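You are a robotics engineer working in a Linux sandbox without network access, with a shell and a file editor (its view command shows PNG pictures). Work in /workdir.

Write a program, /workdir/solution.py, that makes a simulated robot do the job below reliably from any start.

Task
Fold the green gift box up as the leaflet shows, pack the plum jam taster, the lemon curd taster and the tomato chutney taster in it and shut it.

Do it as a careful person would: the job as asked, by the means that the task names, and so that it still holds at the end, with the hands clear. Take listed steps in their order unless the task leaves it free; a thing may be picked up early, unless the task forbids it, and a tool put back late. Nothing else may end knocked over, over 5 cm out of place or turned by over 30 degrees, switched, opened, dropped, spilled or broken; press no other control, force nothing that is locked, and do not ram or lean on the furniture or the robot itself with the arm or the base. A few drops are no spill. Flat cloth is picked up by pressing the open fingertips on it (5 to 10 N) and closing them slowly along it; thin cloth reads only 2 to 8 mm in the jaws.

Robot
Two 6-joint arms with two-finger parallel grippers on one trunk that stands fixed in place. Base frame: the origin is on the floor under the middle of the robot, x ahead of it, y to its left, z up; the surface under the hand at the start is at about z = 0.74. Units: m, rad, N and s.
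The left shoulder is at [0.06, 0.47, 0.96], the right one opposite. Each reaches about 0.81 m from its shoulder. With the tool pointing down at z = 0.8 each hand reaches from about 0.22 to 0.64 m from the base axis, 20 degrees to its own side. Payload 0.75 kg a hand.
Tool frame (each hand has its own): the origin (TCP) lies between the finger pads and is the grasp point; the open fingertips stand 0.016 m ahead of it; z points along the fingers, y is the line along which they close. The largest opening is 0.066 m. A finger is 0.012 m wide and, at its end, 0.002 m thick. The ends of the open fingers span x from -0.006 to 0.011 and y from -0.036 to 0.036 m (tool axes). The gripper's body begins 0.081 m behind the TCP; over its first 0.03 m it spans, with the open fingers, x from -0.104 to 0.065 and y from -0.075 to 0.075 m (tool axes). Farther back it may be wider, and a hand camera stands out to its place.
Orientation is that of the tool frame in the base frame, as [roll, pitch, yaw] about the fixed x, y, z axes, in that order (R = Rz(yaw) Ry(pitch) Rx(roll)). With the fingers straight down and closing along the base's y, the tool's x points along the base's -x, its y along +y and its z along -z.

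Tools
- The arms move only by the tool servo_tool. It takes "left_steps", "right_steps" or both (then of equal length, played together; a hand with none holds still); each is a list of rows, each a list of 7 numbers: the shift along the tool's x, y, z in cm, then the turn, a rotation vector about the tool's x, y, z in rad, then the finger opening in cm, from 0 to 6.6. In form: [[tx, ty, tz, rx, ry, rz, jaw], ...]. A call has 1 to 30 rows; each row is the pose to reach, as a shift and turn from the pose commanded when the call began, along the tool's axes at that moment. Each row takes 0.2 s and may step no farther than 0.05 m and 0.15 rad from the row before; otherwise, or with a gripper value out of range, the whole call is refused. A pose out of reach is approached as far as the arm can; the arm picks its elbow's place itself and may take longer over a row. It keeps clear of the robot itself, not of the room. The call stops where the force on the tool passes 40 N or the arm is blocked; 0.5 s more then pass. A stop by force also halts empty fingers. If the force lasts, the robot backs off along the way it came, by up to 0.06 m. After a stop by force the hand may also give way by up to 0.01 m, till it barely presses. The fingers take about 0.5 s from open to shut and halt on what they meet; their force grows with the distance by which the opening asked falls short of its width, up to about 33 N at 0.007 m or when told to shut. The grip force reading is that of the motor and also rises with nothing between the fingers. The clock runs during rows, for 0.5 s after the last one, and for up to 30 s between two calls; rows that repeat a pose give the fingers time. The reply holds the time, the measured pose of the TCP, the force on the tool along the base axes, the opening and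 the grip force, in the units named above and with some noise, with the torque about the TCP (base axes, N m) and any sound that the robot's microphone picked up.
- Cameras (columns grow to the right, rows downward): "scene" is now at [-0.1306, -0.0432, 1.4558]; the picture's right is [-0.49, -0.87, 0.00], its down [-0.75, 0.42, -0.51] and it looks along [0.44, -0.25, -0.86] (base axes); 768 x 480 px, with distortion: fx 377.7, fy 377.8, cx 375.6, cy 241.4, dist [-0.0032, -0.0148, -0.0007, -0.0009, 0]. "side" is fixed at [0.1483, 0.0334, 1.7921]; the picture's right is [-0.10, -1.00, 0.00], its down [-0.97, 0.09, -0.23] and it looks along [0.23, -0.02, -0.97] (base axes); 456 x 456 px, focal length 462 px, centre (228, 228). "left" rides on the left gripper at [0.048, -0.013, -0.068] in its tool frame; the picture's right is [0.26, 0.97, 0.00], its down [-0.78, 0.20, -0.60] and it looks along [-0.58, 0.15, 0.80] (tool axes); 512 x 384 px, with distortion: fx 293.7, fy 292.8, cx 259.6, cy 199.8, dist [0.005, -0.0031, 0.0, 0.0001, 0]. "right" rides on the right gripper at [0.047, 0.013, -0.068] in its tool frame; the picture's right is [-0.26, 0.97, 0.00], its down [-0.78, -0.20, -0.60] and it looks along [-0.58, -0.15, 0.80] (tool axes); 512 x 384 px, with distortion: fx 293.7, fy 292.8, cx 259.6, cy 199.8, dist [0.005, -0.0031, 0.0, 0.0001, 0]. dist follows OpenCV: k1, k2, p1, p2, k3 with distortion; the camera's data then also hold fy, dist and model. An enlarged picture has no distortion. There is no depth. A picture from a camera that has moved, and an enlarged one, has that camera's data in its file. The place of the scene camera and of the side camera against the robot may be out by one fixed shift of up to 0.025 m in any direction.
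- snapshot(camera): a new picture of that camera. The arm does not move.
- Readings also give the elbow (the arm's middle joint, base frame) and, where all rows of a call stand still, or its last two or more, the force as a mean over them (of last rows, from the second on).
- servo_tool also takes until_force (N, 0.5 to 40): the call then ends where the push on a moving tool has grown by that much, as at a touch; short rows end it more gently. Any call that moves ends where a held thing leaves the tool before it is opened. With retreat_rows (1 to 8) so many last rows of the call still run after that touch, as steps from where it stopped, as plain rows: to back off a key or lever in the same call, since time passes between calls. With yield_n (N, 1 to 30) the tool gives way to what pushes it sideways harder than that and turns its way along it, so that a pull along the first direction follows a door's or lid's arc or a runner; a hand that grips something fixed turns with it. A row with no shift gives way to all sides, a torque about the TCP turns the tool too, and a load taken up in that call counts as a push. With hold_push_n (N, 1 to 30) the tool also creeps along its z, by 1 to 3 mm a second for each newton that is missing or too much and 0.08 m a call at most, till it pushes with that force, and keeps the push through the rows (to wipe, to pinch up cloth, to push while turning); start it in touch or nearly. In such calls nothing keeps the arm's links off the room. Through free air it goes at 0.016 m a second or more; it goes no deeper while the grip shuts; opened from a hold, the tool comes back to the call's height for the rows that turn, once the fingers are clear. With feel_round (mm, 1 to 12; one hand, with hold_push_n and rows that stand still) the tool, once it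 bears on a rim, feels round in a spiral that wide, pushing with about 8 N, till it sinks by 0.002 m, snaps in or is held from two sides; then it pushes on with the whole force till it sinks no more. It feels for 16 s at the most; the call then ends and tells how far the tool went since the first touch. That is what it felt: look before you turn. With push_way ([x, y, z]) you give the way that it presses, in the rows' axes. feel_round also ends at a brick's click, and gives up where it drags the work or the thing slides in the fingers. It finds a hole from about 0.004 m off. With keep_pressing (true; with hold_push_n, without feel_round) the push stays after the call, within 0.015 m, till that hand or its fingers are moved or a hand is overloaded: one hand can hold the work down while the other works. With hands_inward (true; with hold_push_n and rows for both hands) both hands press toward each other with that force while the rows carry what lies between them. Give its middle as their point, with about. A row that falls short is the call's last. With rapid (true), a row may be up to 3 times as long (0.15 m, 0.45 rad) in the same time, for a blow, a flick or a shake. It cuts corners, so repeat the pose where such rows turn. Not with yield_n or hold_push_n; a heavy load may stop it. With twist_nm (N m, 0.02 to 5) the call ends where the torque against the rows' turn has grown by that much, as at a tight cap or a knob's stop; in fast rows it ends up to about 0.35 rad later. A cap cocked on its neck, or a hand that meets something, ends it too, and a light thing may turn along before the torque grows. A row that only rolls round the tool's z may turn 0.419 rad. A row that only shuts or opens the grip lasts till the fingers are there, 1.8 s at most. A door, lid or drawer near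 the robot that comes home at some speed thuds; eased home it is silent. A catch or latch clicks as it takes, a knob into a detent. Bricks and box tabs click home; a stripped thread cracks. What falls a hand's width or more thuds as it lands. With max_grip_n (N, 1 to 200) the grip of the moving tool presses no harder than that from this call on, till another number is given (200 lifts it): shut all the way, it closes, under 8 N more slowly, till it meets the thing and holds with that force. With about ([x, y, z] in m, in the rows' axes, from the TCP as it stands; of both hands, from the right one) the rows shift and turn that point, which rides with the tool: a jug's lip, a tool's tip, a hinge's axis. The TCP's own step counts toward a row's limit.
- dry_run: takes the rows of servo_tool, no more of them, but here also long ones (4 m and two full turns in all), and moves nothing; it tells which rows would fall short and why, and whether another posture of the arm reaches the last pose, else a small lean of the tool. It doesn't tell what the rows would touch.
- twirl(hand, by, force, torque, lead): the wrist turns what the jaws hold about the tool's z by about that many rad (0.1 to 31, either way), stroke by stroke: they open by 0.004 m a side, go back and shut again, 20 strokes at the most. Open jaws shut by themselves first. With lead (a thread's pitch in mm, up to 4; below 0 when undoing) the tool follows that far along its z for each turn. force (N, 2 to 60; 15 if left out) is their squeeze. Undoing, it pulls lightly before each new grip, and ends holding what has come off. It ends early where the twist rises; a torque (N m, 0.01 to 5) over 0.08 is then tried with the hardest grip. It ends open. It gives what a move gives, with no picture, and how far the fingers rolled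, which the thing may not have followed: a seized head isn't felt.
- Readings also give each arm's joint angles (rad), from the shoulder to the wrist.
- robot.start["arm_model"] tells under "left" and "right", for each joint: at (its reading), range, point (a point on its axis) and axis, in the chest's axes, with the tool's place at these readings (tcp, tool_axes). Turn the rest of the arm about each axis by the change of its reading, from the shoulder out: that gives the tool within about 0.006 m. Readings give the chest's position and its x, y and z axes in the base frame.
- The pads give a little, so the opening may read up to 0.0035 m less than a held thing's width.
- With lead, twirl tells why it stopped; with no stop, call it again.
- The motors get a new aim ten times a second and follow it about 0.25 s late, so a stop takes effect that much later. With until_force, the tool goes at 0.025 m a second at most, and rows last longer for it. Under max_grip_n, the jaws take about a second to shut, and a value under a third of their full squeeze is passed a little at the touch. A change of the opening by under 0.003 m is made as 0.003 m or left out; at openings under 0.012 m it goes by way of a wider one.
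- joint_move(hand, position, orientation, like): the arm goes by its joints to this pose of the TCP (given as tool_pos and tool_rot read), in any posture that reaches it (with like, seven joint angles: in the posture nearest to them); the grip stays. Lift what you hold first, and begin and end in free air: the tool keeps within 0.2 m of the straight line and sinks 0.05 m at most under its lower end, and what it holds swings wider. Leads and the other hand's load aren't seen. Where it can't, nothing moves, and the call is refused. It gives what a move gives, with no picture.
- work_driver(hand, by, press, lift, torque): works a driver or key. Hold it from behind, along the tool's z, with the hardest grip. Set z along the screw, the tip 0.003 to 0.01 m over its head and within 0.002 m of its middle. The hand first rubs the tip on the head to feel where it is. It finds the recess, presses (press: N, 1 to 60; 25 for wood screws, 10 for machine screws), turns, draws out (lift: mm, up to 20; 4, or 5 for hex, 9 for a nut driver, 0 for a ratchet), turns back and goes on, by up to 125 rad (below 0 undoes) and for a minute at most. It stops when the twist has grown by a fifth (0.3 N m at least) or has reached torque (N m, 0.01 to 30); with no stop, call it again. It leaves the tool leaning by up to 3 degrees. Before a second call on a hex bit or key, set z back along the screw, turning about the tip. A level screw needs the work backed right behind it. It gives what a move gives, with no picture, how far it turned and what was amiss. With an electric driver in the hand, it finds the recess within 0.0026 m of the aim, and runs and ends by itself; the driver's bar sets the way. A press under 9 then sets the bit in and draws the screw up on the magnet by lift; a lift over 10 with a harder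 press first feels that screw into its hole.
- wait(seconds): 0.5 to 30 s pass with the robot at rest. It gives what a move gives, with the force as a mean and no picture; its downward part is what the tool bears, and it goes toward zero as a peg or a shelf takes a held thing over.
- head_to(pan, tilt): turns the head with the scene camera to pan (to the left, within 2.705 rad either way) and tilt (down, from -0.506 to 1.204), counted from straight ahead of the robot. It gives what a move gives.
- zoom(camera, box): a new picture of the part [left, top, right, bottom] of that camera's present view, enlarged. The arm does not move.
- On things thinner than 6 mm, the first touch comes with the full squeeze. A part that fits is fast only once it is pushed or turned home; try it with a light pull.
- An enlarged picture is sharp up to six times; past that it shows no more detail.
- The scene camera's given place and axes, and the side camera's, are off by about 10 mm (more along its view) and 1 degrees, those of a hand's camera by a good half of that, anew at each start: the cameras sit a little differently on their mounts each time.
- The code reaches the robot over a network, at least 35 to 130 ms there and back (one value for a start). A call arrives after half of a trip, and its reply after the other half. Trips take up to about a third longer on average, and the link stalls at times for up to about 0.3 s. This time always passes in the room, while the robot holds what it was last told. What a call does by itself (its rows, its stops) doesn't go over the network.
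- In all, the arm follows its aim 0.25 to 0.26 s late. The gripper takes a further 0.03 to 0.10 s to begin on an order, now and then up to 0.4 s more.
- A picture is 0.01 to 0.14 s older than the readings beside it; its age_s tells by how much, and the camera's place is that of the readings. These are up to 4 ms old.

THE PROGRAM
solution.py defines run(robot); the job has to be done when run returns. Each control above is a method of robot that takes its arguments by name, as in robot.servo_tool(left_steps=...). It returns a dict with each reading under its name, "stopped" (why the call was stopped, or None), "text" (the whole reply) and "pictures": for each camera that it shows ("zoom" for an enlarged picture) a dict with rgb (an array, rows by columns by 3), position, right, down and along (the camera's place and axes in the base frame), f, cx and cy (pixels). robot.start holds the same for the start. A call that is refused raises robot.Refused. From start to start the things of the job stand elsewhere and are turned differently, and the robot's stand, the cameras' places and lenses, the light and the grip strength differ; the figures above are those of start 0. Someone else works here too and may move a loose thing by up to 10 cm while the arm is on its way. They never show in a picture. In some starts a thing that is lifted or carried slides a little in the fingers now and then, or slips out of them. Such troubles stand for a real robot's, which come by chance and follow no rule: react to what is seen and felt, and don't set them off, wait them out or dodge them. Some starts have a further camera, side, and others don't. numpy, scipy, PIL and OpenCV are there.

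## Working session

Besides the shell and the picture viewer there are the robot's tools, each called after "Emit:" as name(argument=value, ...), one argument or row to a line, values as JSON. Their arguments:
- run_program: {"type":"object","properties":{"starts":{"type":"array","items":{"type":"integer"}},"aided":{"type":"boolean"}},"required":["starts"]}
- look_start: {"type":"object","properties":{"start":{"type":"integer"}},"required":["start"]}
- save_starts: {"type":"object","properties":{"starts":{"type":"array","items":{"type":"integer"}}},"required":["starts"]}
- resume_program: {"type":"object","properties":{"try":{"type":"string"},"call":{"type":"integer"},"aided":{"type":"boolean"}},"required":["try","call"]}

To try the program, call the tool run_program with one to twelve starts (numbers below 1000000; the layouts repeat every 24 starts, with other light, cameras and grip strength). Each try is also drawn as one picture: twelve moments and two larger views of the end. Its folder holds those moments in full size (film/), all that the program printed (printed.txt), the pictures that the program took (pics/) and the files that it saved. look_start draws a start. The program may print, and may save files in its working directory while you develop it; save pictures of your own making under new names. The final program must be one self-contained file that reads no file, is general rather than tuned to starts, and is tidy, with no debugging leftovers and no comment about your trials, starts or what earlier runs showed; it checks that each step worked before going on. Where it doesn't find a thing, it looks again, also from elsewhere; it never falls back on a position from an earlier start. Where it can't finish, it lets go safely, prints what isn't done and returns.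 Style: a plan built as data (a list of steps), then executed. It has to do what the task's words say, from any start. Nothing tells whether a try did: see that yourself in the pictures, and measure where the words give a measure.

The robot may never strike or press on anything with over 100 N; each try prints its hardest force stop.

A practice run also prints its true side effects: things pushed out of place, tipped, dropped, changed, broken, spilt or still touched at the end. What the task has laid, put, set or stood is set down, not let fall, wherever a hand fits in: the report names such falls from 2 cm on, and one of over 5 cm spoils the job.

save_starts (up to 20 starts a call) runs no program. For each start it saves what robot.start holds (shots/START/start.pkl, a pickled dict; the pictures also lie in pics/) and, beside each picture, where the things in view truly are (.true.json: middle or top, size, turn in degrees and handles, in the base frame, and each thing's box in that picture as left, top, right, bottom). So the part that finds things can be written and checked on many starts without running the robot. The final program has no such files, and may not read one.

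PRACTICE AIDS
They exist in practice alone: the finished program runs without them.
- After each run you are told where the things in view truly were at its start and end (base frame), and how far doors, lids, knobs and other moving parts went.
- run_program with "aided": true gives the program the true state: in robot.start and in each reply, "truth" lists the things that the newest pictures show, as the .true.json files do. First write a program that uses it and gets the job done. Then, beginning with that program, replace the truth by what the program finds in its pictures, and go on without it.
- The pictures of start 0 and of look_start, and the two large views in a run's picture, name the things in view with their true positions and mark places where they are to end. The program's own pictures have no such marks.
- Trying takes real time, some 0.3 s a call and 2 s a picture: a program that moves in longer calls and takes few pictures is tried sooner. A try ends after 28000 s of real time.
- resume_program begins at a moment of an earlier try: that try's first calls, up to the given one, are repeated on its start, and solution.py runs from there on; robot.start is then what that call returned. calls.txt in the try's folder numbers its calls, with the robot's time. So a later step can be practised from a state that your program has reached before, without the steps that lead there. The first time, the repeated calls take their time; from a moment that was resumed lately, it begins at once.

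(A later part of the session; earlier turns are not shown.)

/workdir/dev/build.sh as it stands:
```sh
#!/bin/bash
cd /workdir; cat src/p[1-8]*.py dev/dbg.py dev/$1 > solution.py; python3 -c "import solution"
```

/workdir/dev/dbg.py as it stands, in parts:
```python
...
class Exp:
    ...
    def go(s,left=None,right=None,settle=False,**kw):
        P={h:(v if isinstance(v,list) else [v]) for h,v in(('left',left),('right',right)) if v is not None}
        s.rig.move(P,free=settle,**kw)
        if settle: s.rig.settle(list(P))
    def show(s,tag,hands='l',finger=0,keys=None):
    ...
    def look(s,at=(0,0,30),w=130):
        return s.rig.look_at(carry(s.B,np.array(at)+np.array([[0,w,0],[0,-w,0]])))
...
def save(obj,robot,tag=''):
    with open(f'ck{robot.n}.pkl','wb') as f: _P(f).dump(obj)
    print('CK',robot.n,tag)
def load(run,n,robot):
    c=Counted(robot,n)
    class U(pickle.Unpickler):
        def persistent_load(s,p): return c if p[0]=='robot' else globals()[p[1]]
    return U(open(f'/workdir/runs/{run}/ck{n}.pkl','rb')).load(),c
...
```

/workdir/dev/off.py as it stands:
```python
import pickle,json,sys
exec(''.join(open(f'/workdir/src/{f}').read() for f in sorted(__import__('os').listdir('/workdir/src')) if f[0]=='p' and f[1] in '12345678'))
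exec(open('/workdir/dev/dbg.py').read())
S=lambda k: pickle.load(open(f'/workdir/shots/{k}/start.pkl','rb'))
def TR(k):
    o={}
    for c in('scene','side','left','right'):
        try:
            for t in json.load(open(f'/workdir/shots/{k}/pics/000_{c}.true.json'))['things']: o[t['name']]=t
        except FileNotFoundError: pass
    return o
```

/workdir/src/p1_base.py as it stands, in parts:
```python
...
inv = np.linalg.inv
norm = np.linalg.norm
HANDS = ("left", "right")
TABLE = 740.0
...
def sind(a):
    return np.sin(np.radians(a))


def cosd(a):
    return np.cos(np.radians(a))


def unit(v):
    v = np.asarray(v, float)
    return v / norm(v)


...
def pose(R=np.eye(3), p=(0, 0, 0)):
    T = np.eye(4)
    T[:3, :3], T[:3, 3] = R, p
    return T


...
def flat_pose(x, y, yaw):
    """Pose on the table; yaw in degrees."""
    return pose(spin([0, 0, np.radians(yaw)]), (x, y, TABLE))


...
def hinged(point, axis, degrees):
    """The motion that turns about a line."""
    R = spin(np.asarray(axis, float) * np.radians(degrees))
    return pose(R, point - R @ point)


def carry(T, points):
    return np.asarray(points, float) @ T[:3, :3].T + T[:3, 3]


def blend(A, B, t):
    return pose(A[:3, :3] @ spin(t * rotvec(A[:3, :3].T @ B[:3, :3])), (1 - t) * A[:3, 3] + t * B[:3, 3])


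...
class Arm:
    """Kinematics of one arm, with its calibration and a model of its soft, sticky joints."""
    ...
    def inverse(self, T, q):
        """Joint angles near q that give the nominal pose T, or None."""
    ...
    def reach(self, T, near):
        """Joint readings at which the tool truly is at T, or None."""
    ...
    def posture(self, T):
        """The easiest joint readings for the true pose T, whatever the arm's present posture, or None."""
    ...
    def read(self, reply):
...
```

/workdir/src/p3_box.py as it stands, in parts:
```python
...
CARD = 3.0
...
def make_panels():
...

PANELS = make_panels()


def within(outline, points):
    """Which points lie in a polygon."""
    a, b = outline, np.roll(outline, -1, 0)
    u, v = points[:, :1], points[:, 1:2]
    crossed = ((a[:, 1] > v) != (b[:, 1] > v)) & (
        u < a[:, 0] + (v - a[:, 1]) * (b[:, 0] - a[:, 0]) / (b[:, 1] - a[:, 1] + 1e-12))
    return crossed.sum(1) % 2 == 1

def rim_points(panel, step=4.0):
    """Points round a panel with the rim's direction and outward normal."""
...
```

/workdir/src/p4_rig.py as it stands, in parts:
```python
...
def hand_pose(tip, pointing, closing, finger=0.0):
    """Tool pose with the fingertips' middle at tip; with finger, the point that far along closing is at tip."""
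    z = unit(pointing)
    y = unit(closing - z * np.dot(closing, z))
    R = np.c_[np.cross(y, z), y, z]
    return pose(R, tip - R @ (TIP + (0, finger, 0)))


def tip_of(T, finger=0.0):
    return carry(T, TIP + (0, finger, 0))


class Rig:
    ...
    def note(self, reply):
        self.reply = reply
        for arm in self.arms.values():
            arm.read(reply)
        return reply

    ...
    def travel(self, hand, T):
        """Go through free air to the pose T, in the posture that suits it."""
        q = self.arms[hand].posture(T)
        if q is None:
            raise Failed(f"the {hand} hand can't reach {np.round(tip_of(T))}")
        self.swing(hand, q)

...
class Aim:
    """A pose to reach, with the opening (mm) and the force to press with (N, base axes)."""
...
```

```bash
cd /workdir && python3 - <<'EOF'
import re
s=open('src/p3_box.py').read()
s=s.replace('''PANELS = make_panels()
''','''PANELS = make_panels()


def frame(name, angles):
    """Where a panel has gone from its place in the flat blank, with the creases at these angles."""
    panel = PANELS[name]
    if panel.parent is None:
        return np.eye(4)
    return frame(panel.parent, angles) @ hinged(panel.point, panel.axis, angles.get(name, 0.0))
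''')
open('src/p3_box.py','w').write(s)
EOF
cat > dev/geo.py <<'EOF'
exec(open('/workdir/dev/off.py').read())
from scipy.spatial import cKDTree
def boxpts(x0,x1,y0,y1,z0,z1,step=6):
    g=[np.linspace(a,b,max(2,int(abs(b-a)/step)+1)) for a,b in((x0,x1),(y0,y1),(z0,z1))]
    return np.stack(np.meshgrid(*g),-1).reshape(-1,3)
def hand_parts(hand,w):
    P={}
    for sg,n in((1,'f+'),(-1,'f-')):
        L=[]
        for dd in np.r_[np.arange(0,30,1.5),np.arange(30,62,3.)]:
            xs=np.linspace(-1.6-0.35*dd,8.15+0.21*dd,5+int(dd/6)); ys=np.linspace(w/2+0.09*dd,w/2+2.15+0.42*dd,2+int(dd/8))
            L+=[(x,sg*y,16-dd) for x in xs for y in ys]
        L=np.array(L); P[n]=L[L[:,2]<10]; P['t'+n[1]]=L[L[:,2]>=10]
        P['b'+n[1]]=boxpts(-24,24,sg*(w/2+5),sg*(w/2+27),-44,-72,4)
    P['rail']=boxpts(-12,12,-75,75,-72,-85,4)
    P['body']=boxpts(-35,35,-40,40,-81,-200,6)
    P['d405']=np.r_[boxpts(-104,-62,-21,21,-81,-115,4),boxpts(-70,-30,-15,15,-95,-120,5)]
    s=-1 if hand=='left' else 1
    P['cube']=np.r_[boxpts(40,60,s*13-10,s*13+10,-66,-86,4),boxpts(20,50,s*13-4,s*13+4,-80,-95,5)]
    return P
def panel_dist(name,angles,pts):
    """distance of box-frame points to a panel (negative inside)"""
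    p=carry(inv(frame(name,angles)),pts); o=PANELS[name].outline
    dz=np.abs(p[:,2]-1.5)-1.5
    a,b=o,np.roll(o,-1,0); e=b-a
    t=np.clip(((p[:,None,:2]-a)*e).sum(-1)/(e*e).sum(-1),0,1)
    de=norm(p[:,None,:2]-(a+t[...,None]*e),axis=-1).min(1); de=np.where(within(o,p),-de,de)
    return np.where((de<0)&(dz<0),np.maximum(de,dz),np.hypot(np.maximum(de,0),np.maximum(dz,0)))
def ab(n): return ''.join(w[0] for w in n.split()) if ' ' in n else n
def clash(hand,T,w,angles,B,lim=6,leaf=575,other=None):
    """T in base frame"""
    out=[]
    for part,P in hand_parts(hand,w).items():
        W=carry(T,P); L=carry(inv(B),W); D={}
        for n in PANELS: D[ab(n)]=panel_dist(n,angles,L).min()
        D['table']=W[:,2].min()-TABLE
        D['slab']=np.maximum(W[:,0]-177,W[:,2]-833).min()
        D['leaf']=(leaf+0.25*(W[:,2]-TABLE)-W[:,0]).min()
        if other is not None: D['hand']=other.query(W)[0].min()-8
        hit=[f'{k}{v:.0f}' for k,v in D.items() if v<(lim if part[0]!='t' else 0.5)]
        if hit: out.append(part+':'+','.join(hit))
    return ' '.join(out)
def cloud(hand,T,w): return cKDTree(np.vstack([carry(T,P) for P in hand_parts(hand,w).values()]))
_arms={h:Arm(h,S(0)) for h in HANDS}
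def check(hand,seq,B,other=None,lim=6,leaf=575):
    """seq of (tag, Aim, angles)"""
    arm=_arms[hand]; q=None; w=66; prev=None
    for tag,aim,ang in seq:
        w=aim.jaw if aim.jaw is not None else w
        if q is None: q=arm.posture(aim.pose)
        else:
            for t in np.linspace(0.1,1,10):
                q=arm.reach(blend(prev,aim.pose,t),q) if q is not None else None
        prev=aim.pose
        print(f'{tag:>8}',np.round(tip_of(inv(B)@aim.pose)).astype(int),'q',None if q is None else ' '.join(f'{a:.1f}' for a in q),clash(hand,aim.pose,w,ang,B,lim,leaf,other))
def draw(items,angles,B,eye=(-330,330,330),size=420,at=(0,20,60)):
    """items: (hand,T,w); returns image"""
    eye=np.array(eye,float); z=unit(np.array(at)-eye); x=unit(np.cross(z,(0,0,1.))); y=np.cross(z,x); R=np.array([x,y,z]); sc=size/420
    img=np.full((size,size,3),235,np.uint8); zb=np.full((size,size),1e9)
    def splat(P,col):
        c=(P-at)@R.T; px=np.round(c[:,:2]*sc+size/2).astype(int); o=np.argsort(-c[:,2]); px,dz=px[o],c[o,2]
        for dx in(0,1):
          for dy in(0,1):
            X,Y=px[:,0]+dx,px[:,1]+dy; g=(X>=0)&(X<size)&(Y>=0)&(Y<size); X,Y,D=X[g],Y[g],dz[g]; g=D<zb[Y,X]
            zb[Y[g],X[g]]=D[g]; img[Y[g],X[g]]=col
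    for n,p in PANELS.items():
        lo,hi=p.outline.min(0),p.outline.max(0); g=boxpts(lo[0],hi[0],lo[1],hi[1],1.5,1.5,1.2); g=g[within(p.outline,g)]
        F=frame(n,angles); k=0.5+0.5*abs(F[:3,2]@unit([0.3,0.5,0.8])); splat(carry(F,g),np.array([90,200,110])*k)
        splat(carry(F,rim_points(p,1)[0]),(0,60,0))
    for hand,T,w in items:
        for part,P in hand_parts(hand,w).items(): splat(carry(inv(B)@T,P),{'t':(255,0,0),'f':(60,60,60),'b':(110,110,110),'r':(0,0,200),'d':(200,120,0),'c':(160,0,160)}[part[0]])
    return img
EOF
cat > dev/t14.py <<'EOF'
exec(open('/workdir/dev/geo.py').read())
def forkpose(B,al,v,chi,psi,jaw,r=52,h=0,f=0,roll=0):
    F=B@frame('back',{'back':al})
    z=cosd(psi)*np.array([-sind(chi),-cosd(chi),0])+np.array([0,0,sind(psi)])
    T=hand_pose(np.array([56.5+r,v,h]),z,np.array([0,0,-1.]),jaw/2)
    return Aim(F@T,jaw)
B=flat_pose(340,215,0)
for name,seq in dict(a=[(0,100,0,-30,66),(15,75,10,-22,66),(30,72,20,-15,66),(45,72,25,-5,66),(60,72,25,3,50),(75,72,25,12,12),(90,72,25,15,10),(110,72,25,15,10),(135,72,25,15,10),(145,72,25,15,10)],
   b=[(60,72,18,3,50),(75,72,18,12,12),(90,72,18,15,10),(110,72,18,18,10),(135,72,18,20,10),(145,72,18,20,10)]).items():
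    check('left',[(f'{s[0]}',forkpose(B,*s),{'back':s[0]}) for s in seq],B)
a=forkpose(B,135,72,25,15,10)
cv2.imwrite('/workdir/pics/a.png',np.hstack([draw([('left',a.pose,10)],{'back':135},B,eye=e,at=(0,80,60)) for e in((330,330,330),(0,500,70))])[...,::-1])
EOF
python3 dev/t14.py
```

```text
       0 [109  83  29] q -0.0 0.7 1.9 1.3 1.1 -1.0 f+:lbe-1,table-1 t+:lbe-1,table-2
      15 [97 63 43] q -0.0 0.8 1.9 1.3 1.2 -1.3 f+:back-1,lid3,lbe-1,lw1 t+:back-1 b+:lbe-0
      30 [84 64 52] q -0.0 0.8 1.9 1.2 1.3 -1.6 f+:back-1,lid-1,lbe-1,lw-1 t+:back-1 b+:lbe4,lw-1
      45 [70 69 60] q -0.0 0.8 1.8 1.1 1.4 -1.8 f+:back0,lid0,lbe0,lw0 t+:back-0 b+:lw-1
      60 [62 73 59] q -0.0 0.8 1.9 1.1 1.4 -2.1 f+:back1,lid2,lbe2,lw2 t+:back-0 d405:lw2
      75 [66 73 53] q -0.0 0.8 1.8 1.1 1.4 -2.3 f+:back2,lid3,lbe5,lw5 t+:back-0 f-:lbe3,lw2 b-:lw-1 d405:lw4
      90 [53 73 54] q -0.0 0.7 1.9 1.1 1.3 -2.5 f+:back3,lid4,lbe5,lw5 t+:back0 f-:back3,lid4,lbe-1,lw-1 b-:lw-1 d405:lw5
     110 [35 73 50] q -0.0 0.6 2.1 1.2 1.2 -3.0 f+:back3,lid4,lbe5,lw5 t+:back-0 f-:back3,lid4,lbe-1,lw-1 b-:lw-1 d405:lw5
     135 [17 73 36] q None f+:back3,lid4,lbe5,lw5 t+:back0 f-:back3,lid4,lbe-1,lw-1 b-:lw-1 d405:lw5
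     145 [12 73 29] q -0.0 0.6 2.4 1.7 1.1 2.3 f+:back3,lid4,lbe5,lw5 t+:back-0 f-:back3,lid4,lbe-1,lw-1 b-:lw-1 d405:lw5
      60 [62 73 59] q -0.1 0.8 1.9 1.2 1.5 -2.2 f+:back1,lid2,lbe2,lw2 t+:back-0 d405:lw5
      75 [66 73 53] q -0.0 0.9 1.8 1.2 1.5 -2.3 f+:back2,lid4,lbe5,lw5 t+:back-0 f-:lbe2,lw2 b-:lbe3,lw0
      90 [53 73 54] q -0.0 0.8 1.9 1.2 1.4 -2.6 f+:back3,lid4,lbe6,lw5 t+:back-0 f-:back3,lid5,lbe-1,lw-1 b-:lbe2,lw0
     110 [35 73 50] q -0.0 0.7 2.0 1.2 1.3 -3.0 f+:back3,lid5 t+:back-0 f-:back2,lid4,lbe-1,lw-1 b-:lbe3,lw0
     135 [17 74 36] q None f+:back3,lid5 t+:back-0 f-:back2,lid4,lbe-1,lw-1 b-:lbe4,lw-1
     145 [12 74 29] q -0.0 0.7 2.3 1.5 1.1 2.4 f+:back3,lid5 t+:back-0 f-:back2,lid4,lbe-1,lw-1 b-:lbe4,lw-1
```

View /workdir/pics/a.png

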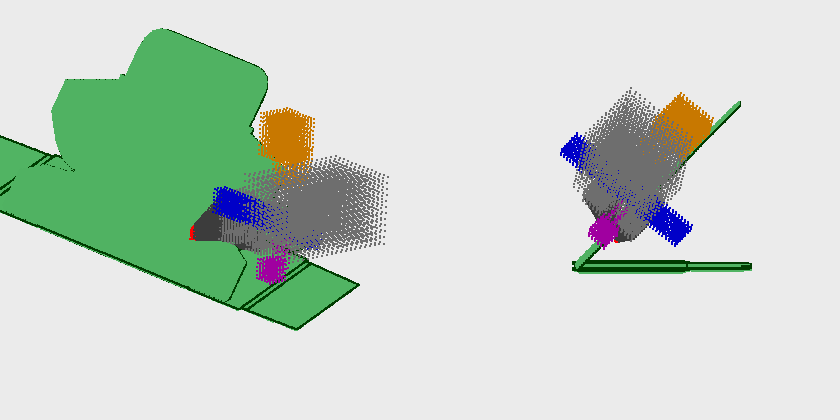

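```bash
cd /workdir && cat > src/p6_moves.py <<'EOF'


# ---------------------------------------------------------------- hand paths, in the box's frame

U, V, UP = np.eye(3)


def toward(tilt, azimuth):
    """A direction that leans by tilt from straight down."""
    return np.array([sind(tilt) * cosd(azimuth), sind(tilt) * sind(azimuth), -cosd(tilt)])


def fingertip(tip, pointing, closing, jaw, finger=0, push=(0, 0, 0)):
    """Aim for the middle of the fingertips, or with finger +1 or -1 for the tip on that side of closing."""
    return Aim(hand_pose(np.asarray(tip, float), pointing, np.asarray(closing, float), finger * jaw / 2), jaw, push)


def drawn_back(aim, back, up=0):
    return Aim(pose(p=(0, 0, up)) @ aim.pose @ pose(p=(0, 0, -back)), aim.jaw)


def fork(angle, depth, slant, lean, jaw=66, force=0):
    """From the left, one finger behind the back wall and the other before it."""
    F = frame("back", {"back": angle})
    pointing = np.array([-cosd(lean) * sind(slant), -cosd(lean) * cosd(slant), sind(lean)])
    tip = carry(F, (110, 90, 0) + depth * pointing * (1, 1, 0) + min(0, max(depth, 0) * (sind(lean) + 0.09)) * UP)
    tip[2] = max(tip[2], 2.6)
    closing = -frame("back", {"back": min(angle, 92)})[:3, 2]
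    return fingertip(tip, F[:3, :3] @ pointing, closing, jaw, 1, force * F[:3, 2])
EOF
cat >> dev/dbg.py <<'EOF'
def placed(B,a): return Aim(B@a.pose,a.jaw,B[:3,:3]@a.push)
def play(d,hand,aims,**k): d.go(**{hand:[placed(d.B,a) for a in aims]},**k)
def goto(d,hand,a): d.rig.travel(hand,d.B@a.pose)
def dwell(d,t=8): d.rig.note(d.robot.wait(seconds=t))
EOF
cat > dev/t14.py <<'EOF'
exec(open('/workdir/dev/geo.py').read())
B=flat_pose(340,215,0)
S1=[(0,-60,0,-32),(0,-2,0,-32),(12,0,0,-30),(25,8,3,-24),(45,15,8,-12),(60,18,12,0),(75,18,15,10,40),(85,18,15,14,10),(95,18,15,14,10)]
S2=[(42,-75,8,-12),(42,15,8,-12),(60,18,12,0),(75,18,15,10,40),(85,18,15,14,10),(100,18,18,14,30),(120,18,20,16,36),(135,18,22,18,40),(145,18,22,20,40)]
for seq in S1,S2:
    check('left',[(f'{s[0]}',placed(B,fork(*s)),{'back':s[0],'left back ear':12 if s[0]<1 else 0}) for s in seq],B,lim=2)
for v,t in((-150,45),(-160,40)):
    z=toward(t,90); a=placed(B,fingertip((0,v,6),z,-np.cross(z,UP),60))
    check('right',[(f'pin{al}',a,{'back':al}) for al in(100,110,120,135,145)],B)
EOF
python3 dev/t14.py
```

```text
Traceback (most recent call last):
  File "/workdir/dev/t14.py", line 6, in <module>
    check('left',[(f'{s[0]}',placed(B,fork(*s)),{'back':s[0],'left back ear':12 if s[0]<1 else 0}) for s in seq],B,lim=2)
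                                      ~~~~^^^^
  File "<string>", line 192, in fork
AttributeError: 'int' object has no attribute 'aim'
```

```bash
cd /workdir && cp dev/dbg.py dev/dbg_old.py && python3 - <<'EOF'
import ast
src=open('dev/dbg_old.py').read()
t=ast.parse(src); last={}
for n in t.body:
    key=n.name if isinstance(n,(ast.FunctionDef,ast.ClassDef)) else id(n)
    last.pop(key,None); last[key]=n
drop={'toward','fork','sweep','pinch_hook','drag','park','unpin','hook'}
out=[ast.get_source_segment(src,n) for k,n in last.items() if k not in drop]
open('dev/dbg.py','w').write('\n\n'+'\n'.join(out)+'\n')
EOF
python3 dev/t14.py
```

```text
       0 [110 123  31] q -0.1 0.7 1.9 1.2 1.2 -1.0 
       0 [110  74  31] q -0.0 0.7 1.9 1.3 1.1 -1.0 f+:lbe-1 t+:lbe-1
      12 [103  73  39] q -0.0 0.7 2.0 1.4 1.1 -1.3 f+:lbe-1 t+:back0,lbe-1
      25 [93 69 47] q -0.0 0.7 2.1 1.5 1.2 -1.6 f+:back0,lbe-1
      45 [72 69 58] q -0.1 0.8 2.1 1.5 1.3 -2.0 f+:back-0,lbe-1 b+:lbe-1
      60 [54 72 60] q -0.1 0.8 2.0 1.3 1.5 -2.3 f+:back1,lbe1 t+:back0
      75 [52 76 54] q -0.1 0.8 1.9 1.2 1.5 -2.4 f+:back2 t+:back0
      85 [57 74 51] q -0.1 0.8 1.8 1.2 1.5 -2.6 t+:back-0 f-:lbe-1,lw1 b-:lbe-0
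      95 [49 74 51] q -0.1 0.8 1.9 1.2 1.4 -2.7 t+:back-0 f-:lbe-1,lw-0 b-:lbe-1
      42 [ 83 156  66] q -0.3 0.8 2.0 1.2 1.4 -1.9 
      42 [75 69 57] q -0.1 0.8 2.0 1.5 1.3 -2.0 f+:back-0,lbe-1 b+:lbe-1
      60 [54 72 60] q -0.1 0.8 2.0 1.3 1.5 -2.3 f+:back1,lbe1 t+:back0
      75 [52 76 54] q -0.1 0.8 1.9 1.2 1.5 -2.4 f+:back2 t+:back0
      85 [57 74 51] q -0.1 0.8 1.8 1.2 1.5 -2.6 t+:back-0 f-:lbe-1,lw1 b-:lbe-0
     100 [35 76 50] q -0.1 0.7 2.0 1.2 1.3 -2.7 f+:back2 t+:back-1
     120 [16 75 44] q -0.0 0.6 2.2 1.3 1.2 -2.8 f+:back-0,lbe2 t+:back-1 b-:lw-0
     135 [ 4 74 35] q -0.0 0.6 2.3 1.5 1.1 -3.0 f+:back-1,lbe1 t+:back-1 f-:lw-1 b-:lw-1
     145 [-1 73 28] q None f+:back-1,lbe0 t+:back-1 f-:lw-1 b-:lw-1 rail:lw2
  pin100 [   0 -150    6] q 0.9 0.8 1.5 1.3 0.4 -1.8 f+:ro4,rt4 t+:ro-0 f-:ro4,rt4 t-:ro-0
  pin110 [   0 -150    6] q 0.9 0.8 1.5 1.3 0.4 -1.8 f+:ro4,rt4 t+:ro-0 f-:ro4,rt4 t-:ro-0
  pin120 [   0 -150    6] q 0.9 0.8 1.5 1.3 0.4 -1.8 f+:ro4,rt4 t+:ro-0 f-:ro4,rt4 t-:ro-0
  pin135 [   0 -150    6] q 0.9 0.8 1.5 1.3 0.4 -1.8 f+:ro4,rt4 t+:ro-0 f-:ro4,rt4 t-:ro-0
  pin145 [   0 -150    6] q 0.9 0.8 1.5 1.3 0.4 -1.8 f+:ro4,rt4 t+:ro-0 f-:ro4,rt4 t-:ro-0
  pin100 [   0 -160    6] q 0.9 0.8 1.5 1.1 0.4 -1.5 f+:ri5 t+:rt-0 f-:ri5 t-:rt-0
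  pin110 [   0 -160    6] q 0.9 0.8 1.5 1.1 0.4 -1.5 f+:ri5 t+:rt-0 f-:ri5 t-:rt-0
  pin120 [   0 -160    6] q 0.9 0.8 1.5 1.1 0.4 -1.5 f+:ri5 t+:rt-0 f-:ri5 t-:rt-0
  pin135 [   0 -160    6] q 0.9 0.8 1.5 1.1 0.4 -1.5 f+:ri5 t+:rt-0 f-:ri5 t-:rt-0
  pin145 [   0 -160    6] q 0.9 0.8 1.5 1.1 0.4 -1.5 f+:ri5 t+:rt-0 f-:ri5 t-:rt-0
```

```bash
cd /workdir && cat > dev/t15.py <<'EOF'
exec(open('/workdir/dev/geo.py').read())
arm=_arms['left']; print(arm.limits)
for x,y,yaw in((340,215,0),(290,215,0),(340,215,20),(340,215,-15),(340,150,0),(375,215,0)):
    B=flat_pose(x,y,yaw); o=[]
    for chi,psi in((22,20),(22,35),(10,30),(35,20),(35,35),(0,35)):
        T=B@fork(140,18,chi,psi,40).pose
        q=arm.inverse(T,[0,0.6,2.3,1.5,1.1,-3.0]); o.append(round(q[5],2))
    print(x,y,yaw,np.array(o).tolist())
EOF
python3 dev/t15.py
```

```text
[[-3.1  3.1]
 [-1.8  1.2]
 [ 0.   3.1]
 [-3.1  3.1]
 [-1.8  2.2]
 [-3.1  3.1]]
340 215 0 [-3.0, -2.6, -2.71, -3.11, -2.59, -2.6]
290 215 0 [-3.17, -2.74, -2.85, -3.3, -2.75, -2.72]
340 215 20 [-3.3, -2.84, -2.98, -3.37, -2.85, -2.81]
340 215 -15 [-2.81, -2.51, -2.59, -2.9, -2.5, -2.51]
340 150 0 [-2.98, -2.54, -2.67, -3.09, -2.51, -2.55]
375 215 0 [-2.88, -2.51, -2.62, -2.99, -2.49, -2.51]
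```

```bash
cd /workdir && cat >> src/p6_moves.py <<'EOF'


class Edge:
    """A panel's free edge, worked by the outer finger of a hand that stands over it."""

    def __init__(self, hinge, outward, radius, roll):
        self.hinge, self.outward = np.array([*hinge, CARD / 2]), np.asarray(outward, float)
        self.radius, self.roll = radius, roll

    def ray(self, angle):
        return self.outward * cosd(angle) + UP * sind(angle)

    def finger(self, tip, tilt, jaw, push):
        return fingertip(tip, -self.ray(90 - tilt), self.roll * self.outward, jaw, self.roll, push)

    def at_rim(self, angle, gap=0, clear=0, squeeze=0, down=0):
        """The fingertip against the rim, level with the panel's underside."""
        tip = self.hinge + (self.radius + gap) * self.ray(angle) + (clear - CARD / 2) * self.ray(angle + 90)
        return self.finger(tip, 8, 66, -squeeze * self.ray(angle) - down * UP)

    def behind(self, angle, gap=0, force=0):
        """The fingertip a little way under the rim, or behind the panel once that is steep."""
        tilt, jaw = np.interp(angle, (70, 150), (15, 20)), np.interp(angle, (70, 150), (66, 40))
        rim = self.hinge + self.radius * self.ray(angle) - CARD / 2 * self.ray(angle + 90)
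        tip = rim - 8 * self.ray(max(angle, 84 - tilt)) + gap * self.outward
        tip[2] = max(tip[2], 2.5)
        return self.finger(tip, tilt, jaw, force * self.ray(angle + 90))


def pressing(place, side, tilt, azimuth, jaw, height=0, force=0):
    """Both fingertips side by side on the flat card, the hand leaning to its own side."""
    pointing = toward(tilt, -side * azimuth)
    return fingertip((*place, CARD + 5 * sind(tilt) + height), pointing, np.cross(UP, pointing), jaw, push=-force * UP)
EOF
cat >> dev/dbg.py <<'EOF'
def hook(d,hand,E,top,F=5,sh=lambda t:None):
    goto(d,hand,E.at_rim(0,5,120))
    play(d,hand,[E.at_rim(0,5,8)],settle=True)
    play(d,hand,[E.at_rim(0,5,0.3)],pace=3); sh('land')
    play(d,hand,[E.at_rim(0,0,0.6),E.at_rim(0,0,0.3,0,3),E.at_rim(0,0,0.3,F,3)],pace=2,ease=0.004); sh('seat')
    play(d,hand,[E.at_rim(a,squeeze=F) for a in (6,12,20,30,40,50) if a<top]+[E.at_rim(top,squeeze=F)],pace=5,ease=0.005); sh('up')
def press(d,hand,place,tilt,az,jaw,P=24):
    A=lambda h,f=0: pressing(place,1 if hand=='left' else -1,tilt,az,jaw,h,f)
    goto(d,hand,drawn_back(A(0),20,120)); play(d,hand,[A(10)],settle=True); play(d,hand,[A(0),A(0,P)],pace=4)
EOF
cat > dev/e27.py <<'EOF'
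def run(robot):
    d,robot=load('025_start0',50,robot)
    K=('bw','l','llw','lbe')
    sh=lambda t: d.show(t,'l',d.rig.arms['left'].width/2,K)
    d.show('pin','r')
    E=Edge((85,90),V,51.5,1)
    hook(d,'left',E,33,sh=sh)
    play(d,'left',[E.at_rim(30),E.at_rim(20,8),E.at_rim(10,14)],pace=8); sh('off')
    play(d,'left',[drawn_back(fork(0,-66,0,-32),0,12),drawn_back(fork(0,-64,0,-32),0,2)],settle=True); sh('beside')
    play(d,'left',[fork(0,-55,0,-32),fork(0,-4,0,-32)],pace=6); sh('in')
    for s in [(12,0,0,-30,66,3),(25,8,3,-24,66,3),(45,15,8,-12,66,3),(60,18,12,0,66,3),(75,18,15,10,40,3),(85,18,15,14,10,3)]:
        play(d,'left',[fork(*s)],pace=6); sh(str(s[0]))
    d.look((60,40,50),150)
    dwell(d,4)
    play(d,'left',[fork(75,18,15,10,40),fork(60,18,12,0),fork(35,15,8,-12),fork(35,-75,8,-12)],pace=10); sh('off')
    save(d,robot,'stage1')
EOF
dev/build.sh e27.py
```

```text
(no output)
```

Emit:
resume_program(
  try="025_start0",
  call=50,
  aided=true,
)

```text
start 0: the program ran to its end; ended at 131 s after 22 calls; force stops 0; side effects: gift is still touched; picture: runs/038_start0/film.png
truly, at the start (base frame, m): green gift box middle [0.322, 0.047, 0.741], turned -105.0 degrees; plum jam taster middle [0.404, -0.336, 0.764], turned 13.0 degrees; green gift box inside top [0.326, 0.046, 0.743], turned -105.0 degrees; lemon curd taster middle [0.39, -0.274, 0.764], turned 13.0 degrees; tomato chutney taster middle [0.376, -0.213, 0.764], turned 13.0 degrees; green gift box back wall middle [0.408, 0.024, 0.741], turned to -0.0 degrees (shut 90.0, open 0.0); green gift box right back ear middle [0.377, -0.087, 0.741], turned to 0.0 degrees (shut 90.0, open 0.0); green gift box right outer wall middle [0.29, -0.075, 0.741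], turned to -0.0 degrees (shut 90.0, open 0.0); taster tray middle [0.39, -0.274, 0.746], turned 13.0 degrees; green gift box right wall top middle [0.281, -0.11, 0.741], turned to 0.0 degrees (shut 90.0, open 0.0); green gift box front wall middle [0.236, 0.069, 0.741], turned to 0.0 degrees (shut 90.0, open 0.0); green gift box lid middle [0.493, 0.002, 0.741], turned to -0.0 degrees (shut 90.0, open 0.0); green gift box right front ear middle [0.208, -0.042, 0.741], turned to -0.0 degrees (shut 90.0, open 0.0); green gift box right lid wing middle [0.466, -0.1, 0.741], turned to 0.0 degrees (shut 90.0, open 0.0); green gift box right inner wall middle [0.272, -0.144, 0.741], turned to 0.0 degrees (shut 90.0, open 0.0); green gift box left back ear middle [0.436, 0.136, 0.741], turned to 0.0 degrees (shut 90.0, open 0.0)
truly, at the end (base frame, m): green gift box middle [0.341, 0.212, 0.741], turned -91.0 degrees; plum jam taster middle [0.404, -0.336, 0.764], turned 13.0 degrees; green gift box inside top [0.345, 0.212, 0.743], turned -91.0 degrees; lemon curd taster middle [0.39, -0.274, 0.764], turned 13.0 degrees; tomato chutney taster middle [0.376, -0.213, 0.764], turned 13.0 degrees; green gift box left back ear middle [0.422, 0.325, 0.764], turned to 5.4 degrees (shut 90.0, open 0.0); green gift box right outer wall middle [0.338, 0.086, 0.742], turned to 0.0 degrees (shut 90.0, open 0.0); green gift box front wall middle [0.252, 0.214, 0.742], turned to 0.1 degrees (shut 90.0, open 0.0); green gift box left lid wing middle [0.491, 0.314, 0.819], turned to 0.0 degrees (shut 90.0, open 0.0); green gift box right front ear middle [0.25, 0.099, 0.742], turned to 0.0 degrees (shut 90.0, open 0.0); green gift box right wall top middle [0.337, 0.05, 0.742], turned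 to 0.3 degrees (shut 90.0, open 0.0); green gift box left wall top middle [0.345, 0.374, 0.742], turned to 0.2 degrees (shut 90.0, open 0.0); green gift box back wall middle [0.422, 0.21, 0.763], turned to 41.1 degrees (shut 90.0, open 0.0); green gift box left inner wall middle [0.346, 0.409, 0.742], turned to 0.0 degrees (shut 90.0, open 0.0); green gift box right back ear middle [0.418, 0.095, 0.762], turned to 0.1 degrees (shut 90.0, open 0.0); green gift box left outer wall middle [0.344, 0.338, 0.742], turned to 0.0 degrees (shut 90.0, open 0.0)
truly, parts that move: green gift box back wall turns from 90 (shut) to 0 (open) degrees: -0 at the start, -0 to 88 on the way, 41.1 at the end; green gift box right back ear turns from 90 (shut) to 0 (open) degrees: 0 at the start, 0 to 0.1 on the way, 0.1 at the end; green gift box right outer wall turns from 90 (shut) to 0 (open) degrees: -0 at the start, -0 to -0 on the way, 0 at the end; green gift box right wall top turns from 90 (shut) to 0 (open) degrees: 0 at the start, 0 to 0.3 on the way, 0.3 at the end; green gift box front wall turns from 90 (shut) to 0 (open) degrees: 0 at the start, 0 to 0.1 on the way, 0.1 at the end; green gift box lid turns from 90 (shut) to 0 (open) degrees: -0 at the start, -0.7 to -0 on the way, -0.2 at the end; green gift box right front ear turns from 90 (shut) to 0 (open) degrees: -0 at the start, -0 to -0 on the way, 0 at the end; green gift box right lid wing turns from 90 (shut) to 0 (open) degrees: 0 at the start, 0 to 0 on the way, 0 at the end
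pin r goal[-20 -45   6] at[-21.3 -44.6   7. ] F[ 1  6 22] | box [0 0 1] 0 0 
land l goal[ 85 146   0] at[ 87.2 146.6   0.5] F[-3  1  1] | box [ 0 -1  1] 0 0 bw=-0.0 lbe=0.0 llw=0.0
seat l goal[ 85 141   0] at[ 85.9 140.3   0.6] F[-2  9  4] | box [ 0 -1  1] 0 0 bw=-0.0 lbe=0.1 llw=0.0
up l goal[ 85 134  28] at[ 85.9 130.5  31.5] F[ 2  5 -1] | box [ 0 -1  1] 0 0 bw=-0.0 lbe=36.7 llw=0.0
off l goal[ 85 155  11] at[ 86.4 154.7  13.5] F[1 0 1] | box [ 0 -1  1] 0 0 bw=-0.0 lbe=13.1 llw=0.0
beside l goal[110 144   5] at[109.7 145.1   4.7] F[1 0 1] | box [ 0 -1  1] 0 0 bw=-0.0 lbe=13.1 llw=0.0
in l goal[110  93   3] at[110.7  95.6   2.4] F[ 2  2 -2] | box [ 0 -1  1] 0 0 bw=0.1 l=-0.0 lbe=25.3 llw=0.0
12 l goal[109  90  11] at[110.5  93.5  11. ] F[ 3  2 -7] | box [ 0 -1  2] 0 0 bw=8.4 l=-0.0 lbe=29.9 llw=0.0
25 l goal[106  83  20] at[109.5  92.2  20. ] F[ 2  5 -3] | box [ 0 -2  2] 0 0 bw=17.9 l=-0.0 lbe=30.6 llw=0.0
45 l goal[95 75 36] at[102.1  90.7  36.3] F[ 3  8 -1] | box [ 1 -3  2] -1 0 bw=38.0 l=-0.0 lbe=34.9 llw=0.0
60 l goal[83 72 44] at[87.5 86.7 45.3] F[3 5 1] | box [ 1 -3  2] -1 0 bw=60.7 lbe=17.5 llw=0.0
75 l goal[71 73 48] at[69.6 76.6 49.6] F[2 2 2] | box [ 1 -3  2] -1 0 bw=81.2 l=-0.7 lbe=16.1 llw=0.0
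85 l goal[63 73 50] at[60.1 75.8 50.4] F[1 2 4] | box [-1 -2  1] 1 0 bw=88.0 l=-0.2 lbe=-2.1 llw=0.0
off l goal[109 163  37] at[109.7 164.   37.1] F[-2 -1  2] | box [-1 -2  1] 1 0 bw=41.1 lbe=5.4 llw=0.0
CK 72 stage1
```

```bash
cd /workdir && python3 - <<'EOF'
s=open('src/p6_moves.py').read()
a=s.index('def fork'); b=s.index('class Edge')
s=s[:a]+'''def fork(angle, depth, slant, lean, jaw=66, force=0):
    """From the left, one finger behind the back wall and the other before it."""
    F = frame("back", {"back": angle})
    pointing = np.array([-cosd(lean) * sind(slant), -cosd(lean) * cosd(slant), sind(lean)])
    lag = max(angle - 100, 0)
    clear = 5 * sind(lag) - min(0, max(depth, 0) * (sind(lean) + 0.09))
    tip = carry(F, (108, 90, -clear) + depth * pointing * (1, 1, 0))
    tip[2] = max(tip[2], 2.6)
    closing = -frame("back", {"back": angle - lag})[:3, 2]
    return fingertip(tip, F[:3, :3] @ pointing, closing, jaw, 1, force * F[:3, 2])


'''+s[b:]
open('src/p6_moves.py','w').write(s)
EOF
cat >> dev/geo.py <<'EOF'
def yields(aim,angles,name,parts=('f-','b-','t-'),hand='left',rng=np.arange(-60,30,2.)):
    P=hand_parts(hand,aim.jaw); L=carry(aim.pose,np.vstack([P[k] for k in parts]))
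    for a in rng:
        if panel_dist(name,{**angles,name:a},L).min()<0: return a
EOF
cat > dev/t14.py <<'EOF'
exec(open('/workdir/dev/geo.py').read())
B=flat_pose(375,215,0)
S2=[(38,-75,8,-14),(38,15,8,-14),(60,15,10,0),(75,12,10,14,30),(88,12,10,22,12),(100,12,10,22,12),(120,12,14,24,20),(135,12,18,26,30),(145,12,20,28,36)]
check('left',[(f'{s[0]}',placed(B,fork(*s)),{'back':s[0],'front':76,'left back ear':-25}) for s in S2],B,lim=2)
for s in S2[3:]: print(s[0],yields(fork(*s),{'back':s[0]},'left back ear'),yields(fork(*s),{'back':s[0]},'left wing'))
EOF
python3 dev/t14.py
```

```text
      38 [ 85 154  63] q -0.3 0.8 1.8 1.2 1.4 -1.7 
      38 [77 68 54] q -0.1 0.8 1.9 1.4 1.3 -1.8 f+:back-0,lbe-1
      60 [54 75 60] q -0.1 0.9 1.9 1.4 1.5 -2.2 f+:back1,lbe-1 t+:back-0 b+:lbe0
      75 [57 82 53] q -0.1 1.0 1.6 1.2 1.7 -2.4 f+:lbe-1 t+:back-0 b+:lbe0
      88 [54 81 52] q -0.1 1.0 1.6 1.1 1.7 -2.5 t+:back-0
     100 [44 81 50] q -0.1 0.9 1.7 1.1 1.6 -2.7 t+:back-0
     120 [25 82 45] q -0.0 0.8 1.9 1.1 1.4 -2.7 t+:back0 f-:lw-1
     135 [11 82 38] q -0.0 0.6 2.1 1.2 1.2 -2.8 f+:lbe2 t+:back0 f-:lw-1 b-:lw-1
     145 [ 2 82 31] q -0.0 0.6 2.2 1.3 1.0 -2.9 f-:lw-1 b-:lw-1
75 24.0 None
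88 -8.0 None
100 -8.0 None
120 8.0 -10.0
135 None -24.0
145 None -32.0
```

```bash
cd /workdir && sed -i 's/def fork(angle, depth, slant, lean, jaw=66, force=0):/def fork(angle, depth, slant, lean, jaw=66, force=0, radius=50):/; s/tip = carry(F, (108, 90, -clear)/tip = carry(F, (56.5 + radius, 90, -clear)/' src/p6_moves.py && cat > dev/t14.py <<'EOF'
exec(open('/workdir/dev/geo.py').read())
B=flat_pose(290,215,0)
S2=[(60,15,10,0),(75,12,8,14,30,0,44),(85,12,8,30,12,0,42),(85,12,8,30,8,0,42),(85,12,5,36,12,0,42),(100,12,8,24,10,0,42),(115,12,10,24,12,0,44),(130,12,16,22,22,0,46),(142,12,22,20,36,0,48)]
for B in flat_pose(290,215,0),flat_pose(375,215,0):
  check('left',[(f'{s[0]}',placed(B,fork(*s)),{'back':s[0],'front':76,'left back ear':-35}) for s in S2],B,lim=2)
for s in S2[1:]: print(s[0],yields(fork(*s),{'back':s[0]},'left back ear'),yields(fork(*s),{'back':s[0]},'left wing'))
EOF
python3 dev/t14.py
```

```text
      60 [53 75 58] q -0.1 0.8 2.2 1.4 1.5 -2.4 f+:back1,lbe-1 t+:back-0
      75 [55 82 46] q -0.1 0.9 2.0 1.2 1.6 -2.6 f+:lbe-1 t+:back-0 b+:lbe1 cube:li-1,table-2
      85 [56 83 43] q -0.0 1.0 1.8 1.0 1.7 -2.7 t+:back-0 cube:table-7
      85 [58 82 42] q -0.0 1.0 1.8 1.0 1.7 -2.7 t+:back-0 f-:back1,lbe0 cube:table-7
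      85 [57 84 43] q -0.0 1.0 1.7 1.0 1.8 -2.7 t+:back-0 cube:table-11
     100 [46 81 41] q -0.1 0.9 2.0 1.1 1.5 -3.0 f+:lbe-1 t+:back-0 b+:lbe0 cube:table-0
     115 [36 81 40] q -0.1 0.7 2.1 1.1 1.4 -2.9 f+:lbe-1 t+:back0 b+:lbe1 f-:back1,lbe1
     130 [21 81 36] q None f+:lbe-1 t+:back0 f-:lw-1 b-:lw-1
     142 [ 7 80 29] q -0.1 0.6 2.5 1.6 1.1 3.0 f+:lbe-1 f-:lw-1 b-:lw-1
      60 [53 75 58] q -0.1 0.9 1.9 1.4 1.5 -2.2 f+:back1,lbe-1 t+:back-0
      75 [55 82 46] q -0.1 1.0 1.6 1.2 1.7 -2.4 f+:lbe-1 t+:back-0 b+:lbe1 cube:li-1,table-2
      85 [56 83 43] q -0.0 1.1 1.4 1.1 1.8 -2.4 t+:back-0 cube:table-7
      85 [58 82 42] q -0.0 1.1 1.3 1.1 1.8 -2.4 t+:back-0 f-:back1,lbe0 cube:table-7
      85 [57 84 43] q None t+:back-0 body:leaf-11 cube:table-11
     100 [46 81 41] q -0.0 1.0 1.6 1.1 1.6 -2.7 f+:lbe-1 t+:back-0 b+:lbe0 cube:table-0
     115 [36 81 40] q -0.0 0.9 1.8 1.1 1.5 -2.7 f+:lbe-1 t+:back0 b+:lbe1 f-:back1,lbe1
     130 [21 81 36] q -0.0 0.7 2.0 1.2 1.2 -2.8 f+:lbe-1 t+:back0 f-:lw-1 b-:lw-1
     142 [ 7 80 29] q None f+:lbe-1 f-:lw-1 b-:lw-1
75 22.0 None
85 -18.0 None
85 -24.0 None
85 -26.0 None
100 -14.0 None
115 -20.0 None
130 12.0 -14.0
142 None -18.0
```

```bash
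cd /workdir && python3 - <<'EOF'
s=open('src/p6_moves.py').read()
a=s.index('def fork'); b=s.index('class Edge')
s=s[:a]+'''def mirrored(aim, side):
    """An aim made for the left side, on the given side."""
    M = np.diag([1.0, side, 1, 1])
    return Aim(M @ aim.pose @ M, aim.jaw, aim.push * (1, side, 1))


def fork(angle, depth, slant, lean, jaw=66, force=0, down=0):
    """From the left, one finger behind the back wall and the other before it."""
    F = frame("back", {"back": angle})
    pointing = np.array([-cosd(lean) * sind(slant), -cosd(lean) * cosd(slant), sind(lean)])
    tip = carry(F, (108, 90, min(0, max(depth, 0) * (sind(lean) + 0.09))) + depth * pointing * (1, 1, 0))
    tip[2] = max(tip[2], 2.6)
    return fingertip(tip, F[:3, :3] @ pointing, -F[:3, 2], jaw, 1, force * F[:3, 2] - down * UP)


def behind_back_ear(wall, angle, clear=0):
    """The shut fingers of the left hand on the outside of the left back ear."""
    F = frame("left back ear", {"back": wall, "left back ear": angle})
    pointing = toward(55, np.interp(angle, (30, 140), (-90, -52)))
    return fingertip(carry(F, (91, 130, -3 - clear)), pointing, np.cross(UP, pointing), 0)


def round_front_ear(wall, along, inside, outside):
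    """The left hand from above, its fingers that far inside and outside of the front wall's middle plane."""
    middle = carry(frame("front", {"front": wall}), (-110, along, CARD / 2))
    return fingertip((middle[0] + (inside - outside) / 2, along, 42), -UP, -U, inside + outside)


def on_side_wall(outer, rolled, inset, tilt, jaw=None, gap=0, force=0):
    """The left hand's upper finger on the left inner wall; with no jaw given, the other backs the outer wall."""
    F = frame("left inner", {"left outer": outer, "left top": rolled / 2, "left inner": rolled / 2})
    ray = lambda angle: V * cosd(angle) + UP * sind(angle)
    tip = carry(F, (-12, 226.7, 0)) - inset * ray(max(outer + rolled, 114 - tilt)) + gap * V
    tip = tip + 2 * ray(-tilt) * (outer + rolled < 170)
    tip[2] = max(tip[2], 4.5)
    return fingertip(tip, -ray(90 - tilt), -ray(-tilt), (95 - tip[1]) / cosd(tilt) if jaw is None else jaw, 1, force * F[:3, 2])


'''+s[b:]
open('src/p6_moves.py','w').write(s)
s=open('dev/geo.py').read()
s=s.replace("boxpts(40,60,s*13-10,s*13+10,-66,-86,4)","boxpts(40,65,s*13-10,s*13+10,-68,-92,4)")
open('dev/geo.py','w').write(s)
EOF
cat > dev/t14.py <<'EOF'
exec(open('/workdir/dev/geo.py').read())
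B=flat_pose(375,215,0)
A={'front':76,'back':45,'left top':10,'left inner':12,'right top':10,'right inner':12}
pin=placed(B,fingertip((-15,20,3),-UP,-V,60))
check('left',[('pin',pin,{**A,'back':88})],B)
S2=[(32,-75,18,-8),(32,18,18,-8),(60,18,18,-2),(88,18,20,0,20),(88,18,20,0,3)]
check('right',[(f'{s[0]}',placed(B,mirrored(fork(*s),-1)),{**A,'back':s[0]+3*(s[0]<40)}) for s in S2],B,lim=3,other=cloud('left',pin.pose,60))
hold=cloud('right',B@mirrored(fork(88,18,20,0,3),-1).pose,3); A['back']=88
print('back ear')
check('left',[(str(a),placed(B,behind_back_ear(88,a,c)),{**A,'left back ear':a}) for a,c in((0,12),(0,0),(30,0),(60,0),(90,0),(120,0),(140,0),(158,0))],B,other=hold)
print('front ear'); A['left back ear']=95
check('left',[(str(s[4]),placed(B,round_front_ear(*s[:4])),{**A,'front':s[0],'left front ear':s[4]}) for s in((76,125,-16,26,0),(80,122,10,8,35),(85,108,28,8,80),(88,90,34,6,110),(88,70,30,4,125),(88,60,13.5,1.5,155))],B,other=hold)
print('side'); A['left front ear']=90; A['left back ear']=90
R=[(0,20,14,45,0,20),(0,20,14,45,0),(15,24,14,45,0),(35,28,14,45,10),(55,34,14,45,35),(75,45,16,45,55),(90,62,18,45),(90,80,20,35),(90,100,20,25),(90,125,20,12),(90,150,20,4),(90,170,18,0),(90,180,18,0)]
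check('left',[(f'{s[0]} {s[1]}',placed(B,on_side_wall(*s)),{**A,'left outer':s[0],'left top':s[1]/2,'left inner':s[1]/2}) for s in R],B,lim=3,other=hold)
print([round(on_side_wall(*s).jaw) for s in R])
EOF
python3 dev/t14.py
```

```text
     pin [-15  20   3] q 0.7 0.5 2.0 -0.0 0.7 -2.5 t+:floor0 t-:floor0
      32 [ 102 -156   67] q None 
      32 [ 78 -69  51] q None f-:back2,rbe0,rw3 b-:rbe-1,rw2
      60 [ 52 -72  57] q None f-:back0,rbe1,rw2 t-:back-0 b-:rbe3,rw3
      88 [ 50 -73  47] q 0.8 1.2 1.0 1.7 0.7 -2.0 f-:back1,rbe1,rw3 t-:back0 d405:rw2
      88 [ 58 -73  47] q 0.8 1.2 0.9 1.7 0.7 -2.0 f+:back1,rbe1,rw3 t+:back-0 f-:back1,rbe1,rw3 t-:back-0 d405:rw2
back ear
       0 [ 74 130  35] q -0.1 0.7 1.9 1.1 1.1 -2.5 f-:lbe5
       0 [ 62 130  36] q -0.1 0.7 2.0 1.1 1.1 -2.6 f+:lbe3 f-:lbe-1 t-:lbe-1
      30 [ 42 127  37] q -0.1 0.6 2.0 1.2 1.1 -2.6 f+:lbe4 f-:lbe-1 t-:lbe-1
      60 [ 25 114  37] q -0.1 0.5 2.2 1.4 1.0 -2.7 f+:lbe5 f-:lbe1 t-:lbe-1
      90 [18 95 37] q -0.0 0.5 2.4 1.7 0.9 -2.8 f+:lbe5 t+:lbe0 f-:lbe3 t-:lbe-0
     120 [21 74 37] q 0.1 0.5 2.5 2.1 0.9 -2.9 f+:lbe5 t+:lbe0 f-:lbe5 t-:lbe0
     140 [29 62 37] q 0.2 0.5 2.5 2.4 0.8 -3.0 f+:lbe4 t+:lbe-0 f-:lbe5 t-:lbe0 cube:lfe3
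     158 [39 55 37] q 0.2 0.5 2.5 2.4 0.8 -3.0 f+:lbe2 t+:lbe-0 f-:lbe5
front ear
       0 [-90 125  42] q 0.5 0.1 2.4 0.0 0.6 2.1 f-:lfe3
      35 [-65 122  42] q 0.5 0.2 2.4 0.0 0.6 2.0 f-:lfe-1
      80 [-51 108  42] q 0.5 0.2 2.3 0.0 0.6 2.1 f-:lfe2
     110 [-44  90  42] q 0.5 0.3 2.2 0.0 0.7 2.1 f+:front5 f-:lfe3
     125 [-45  70  42] q 0.6 0.3 2.2 0.0 0.7 2.2 f+:front3 f-:lfe-1 t-:lfe-1
     155 [-52  60  42] q 0.6 0.3 2.2 0.0 0.7 2.2 f+:front1 t+:front0 f-:lfe-1 t-:lfe-1
side
    0 20 [-12 240   8] q -0.4 0.6 2.2 0.9 1.0 2.0 
    0 20 [-12 220   8] q -0.4 0.6 2.2 0.9 1.0 2.0 f+:li1
   15 24 [-12 207  45] q -0.3 0.4 2.2 0.9 1.0 2.1 f+:li1
   35 28 [-12 180  80] q -0.3 0.3 2.3 0.9 1.0 2.2 f+:li0
   55 34 [-12 149  95] q -0.2 0.3 2.3 1.0 1.0 2.3 f+:li3 t+:li-0
   75 45 [-12 109  91] q -0.0 0.3 2.3 1.1 0.9 2.3 t+:li-0
   90 62 [-12  74  72] q 0.1 0.3 2.3 1.2 0.9 2.3 t+:li-1 t-:lo0
   90 80 [-12  72  64] q 0.2 0.3 2.3 1.0 0.7 2.5 t+:li0 t-:lo0
  90 100 [-12  71  54] q 0.3 0.3 2.2 0.8 0.6 2.8 t+:li0 t-:lo0
  90 125 [-12  74  43] q None t+:li0 f-:lo3 t-:lo0
  90 150 [-12  80  32] q 0.5 0.3 2.1 0.1 0.6 -2.7 t+:li-0 f-:lo1 t-:lo0
  90 170 [-12  86  25] q 0.5 0.4 2.1 -0.0 0.6 -2.6 f+:li2 t+:li-0 f-:lo1 t-:lo0
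  90 180 [-12  90  23] q 0.5 0.4 2.1 -0.0 0.6 -2.6 f+:li1 t+:li0 f-:lo1 t-:lo0
[0, 0, 0, 10, 35, 55, 59, 57, 53, 44, 31, 18, 10]
```

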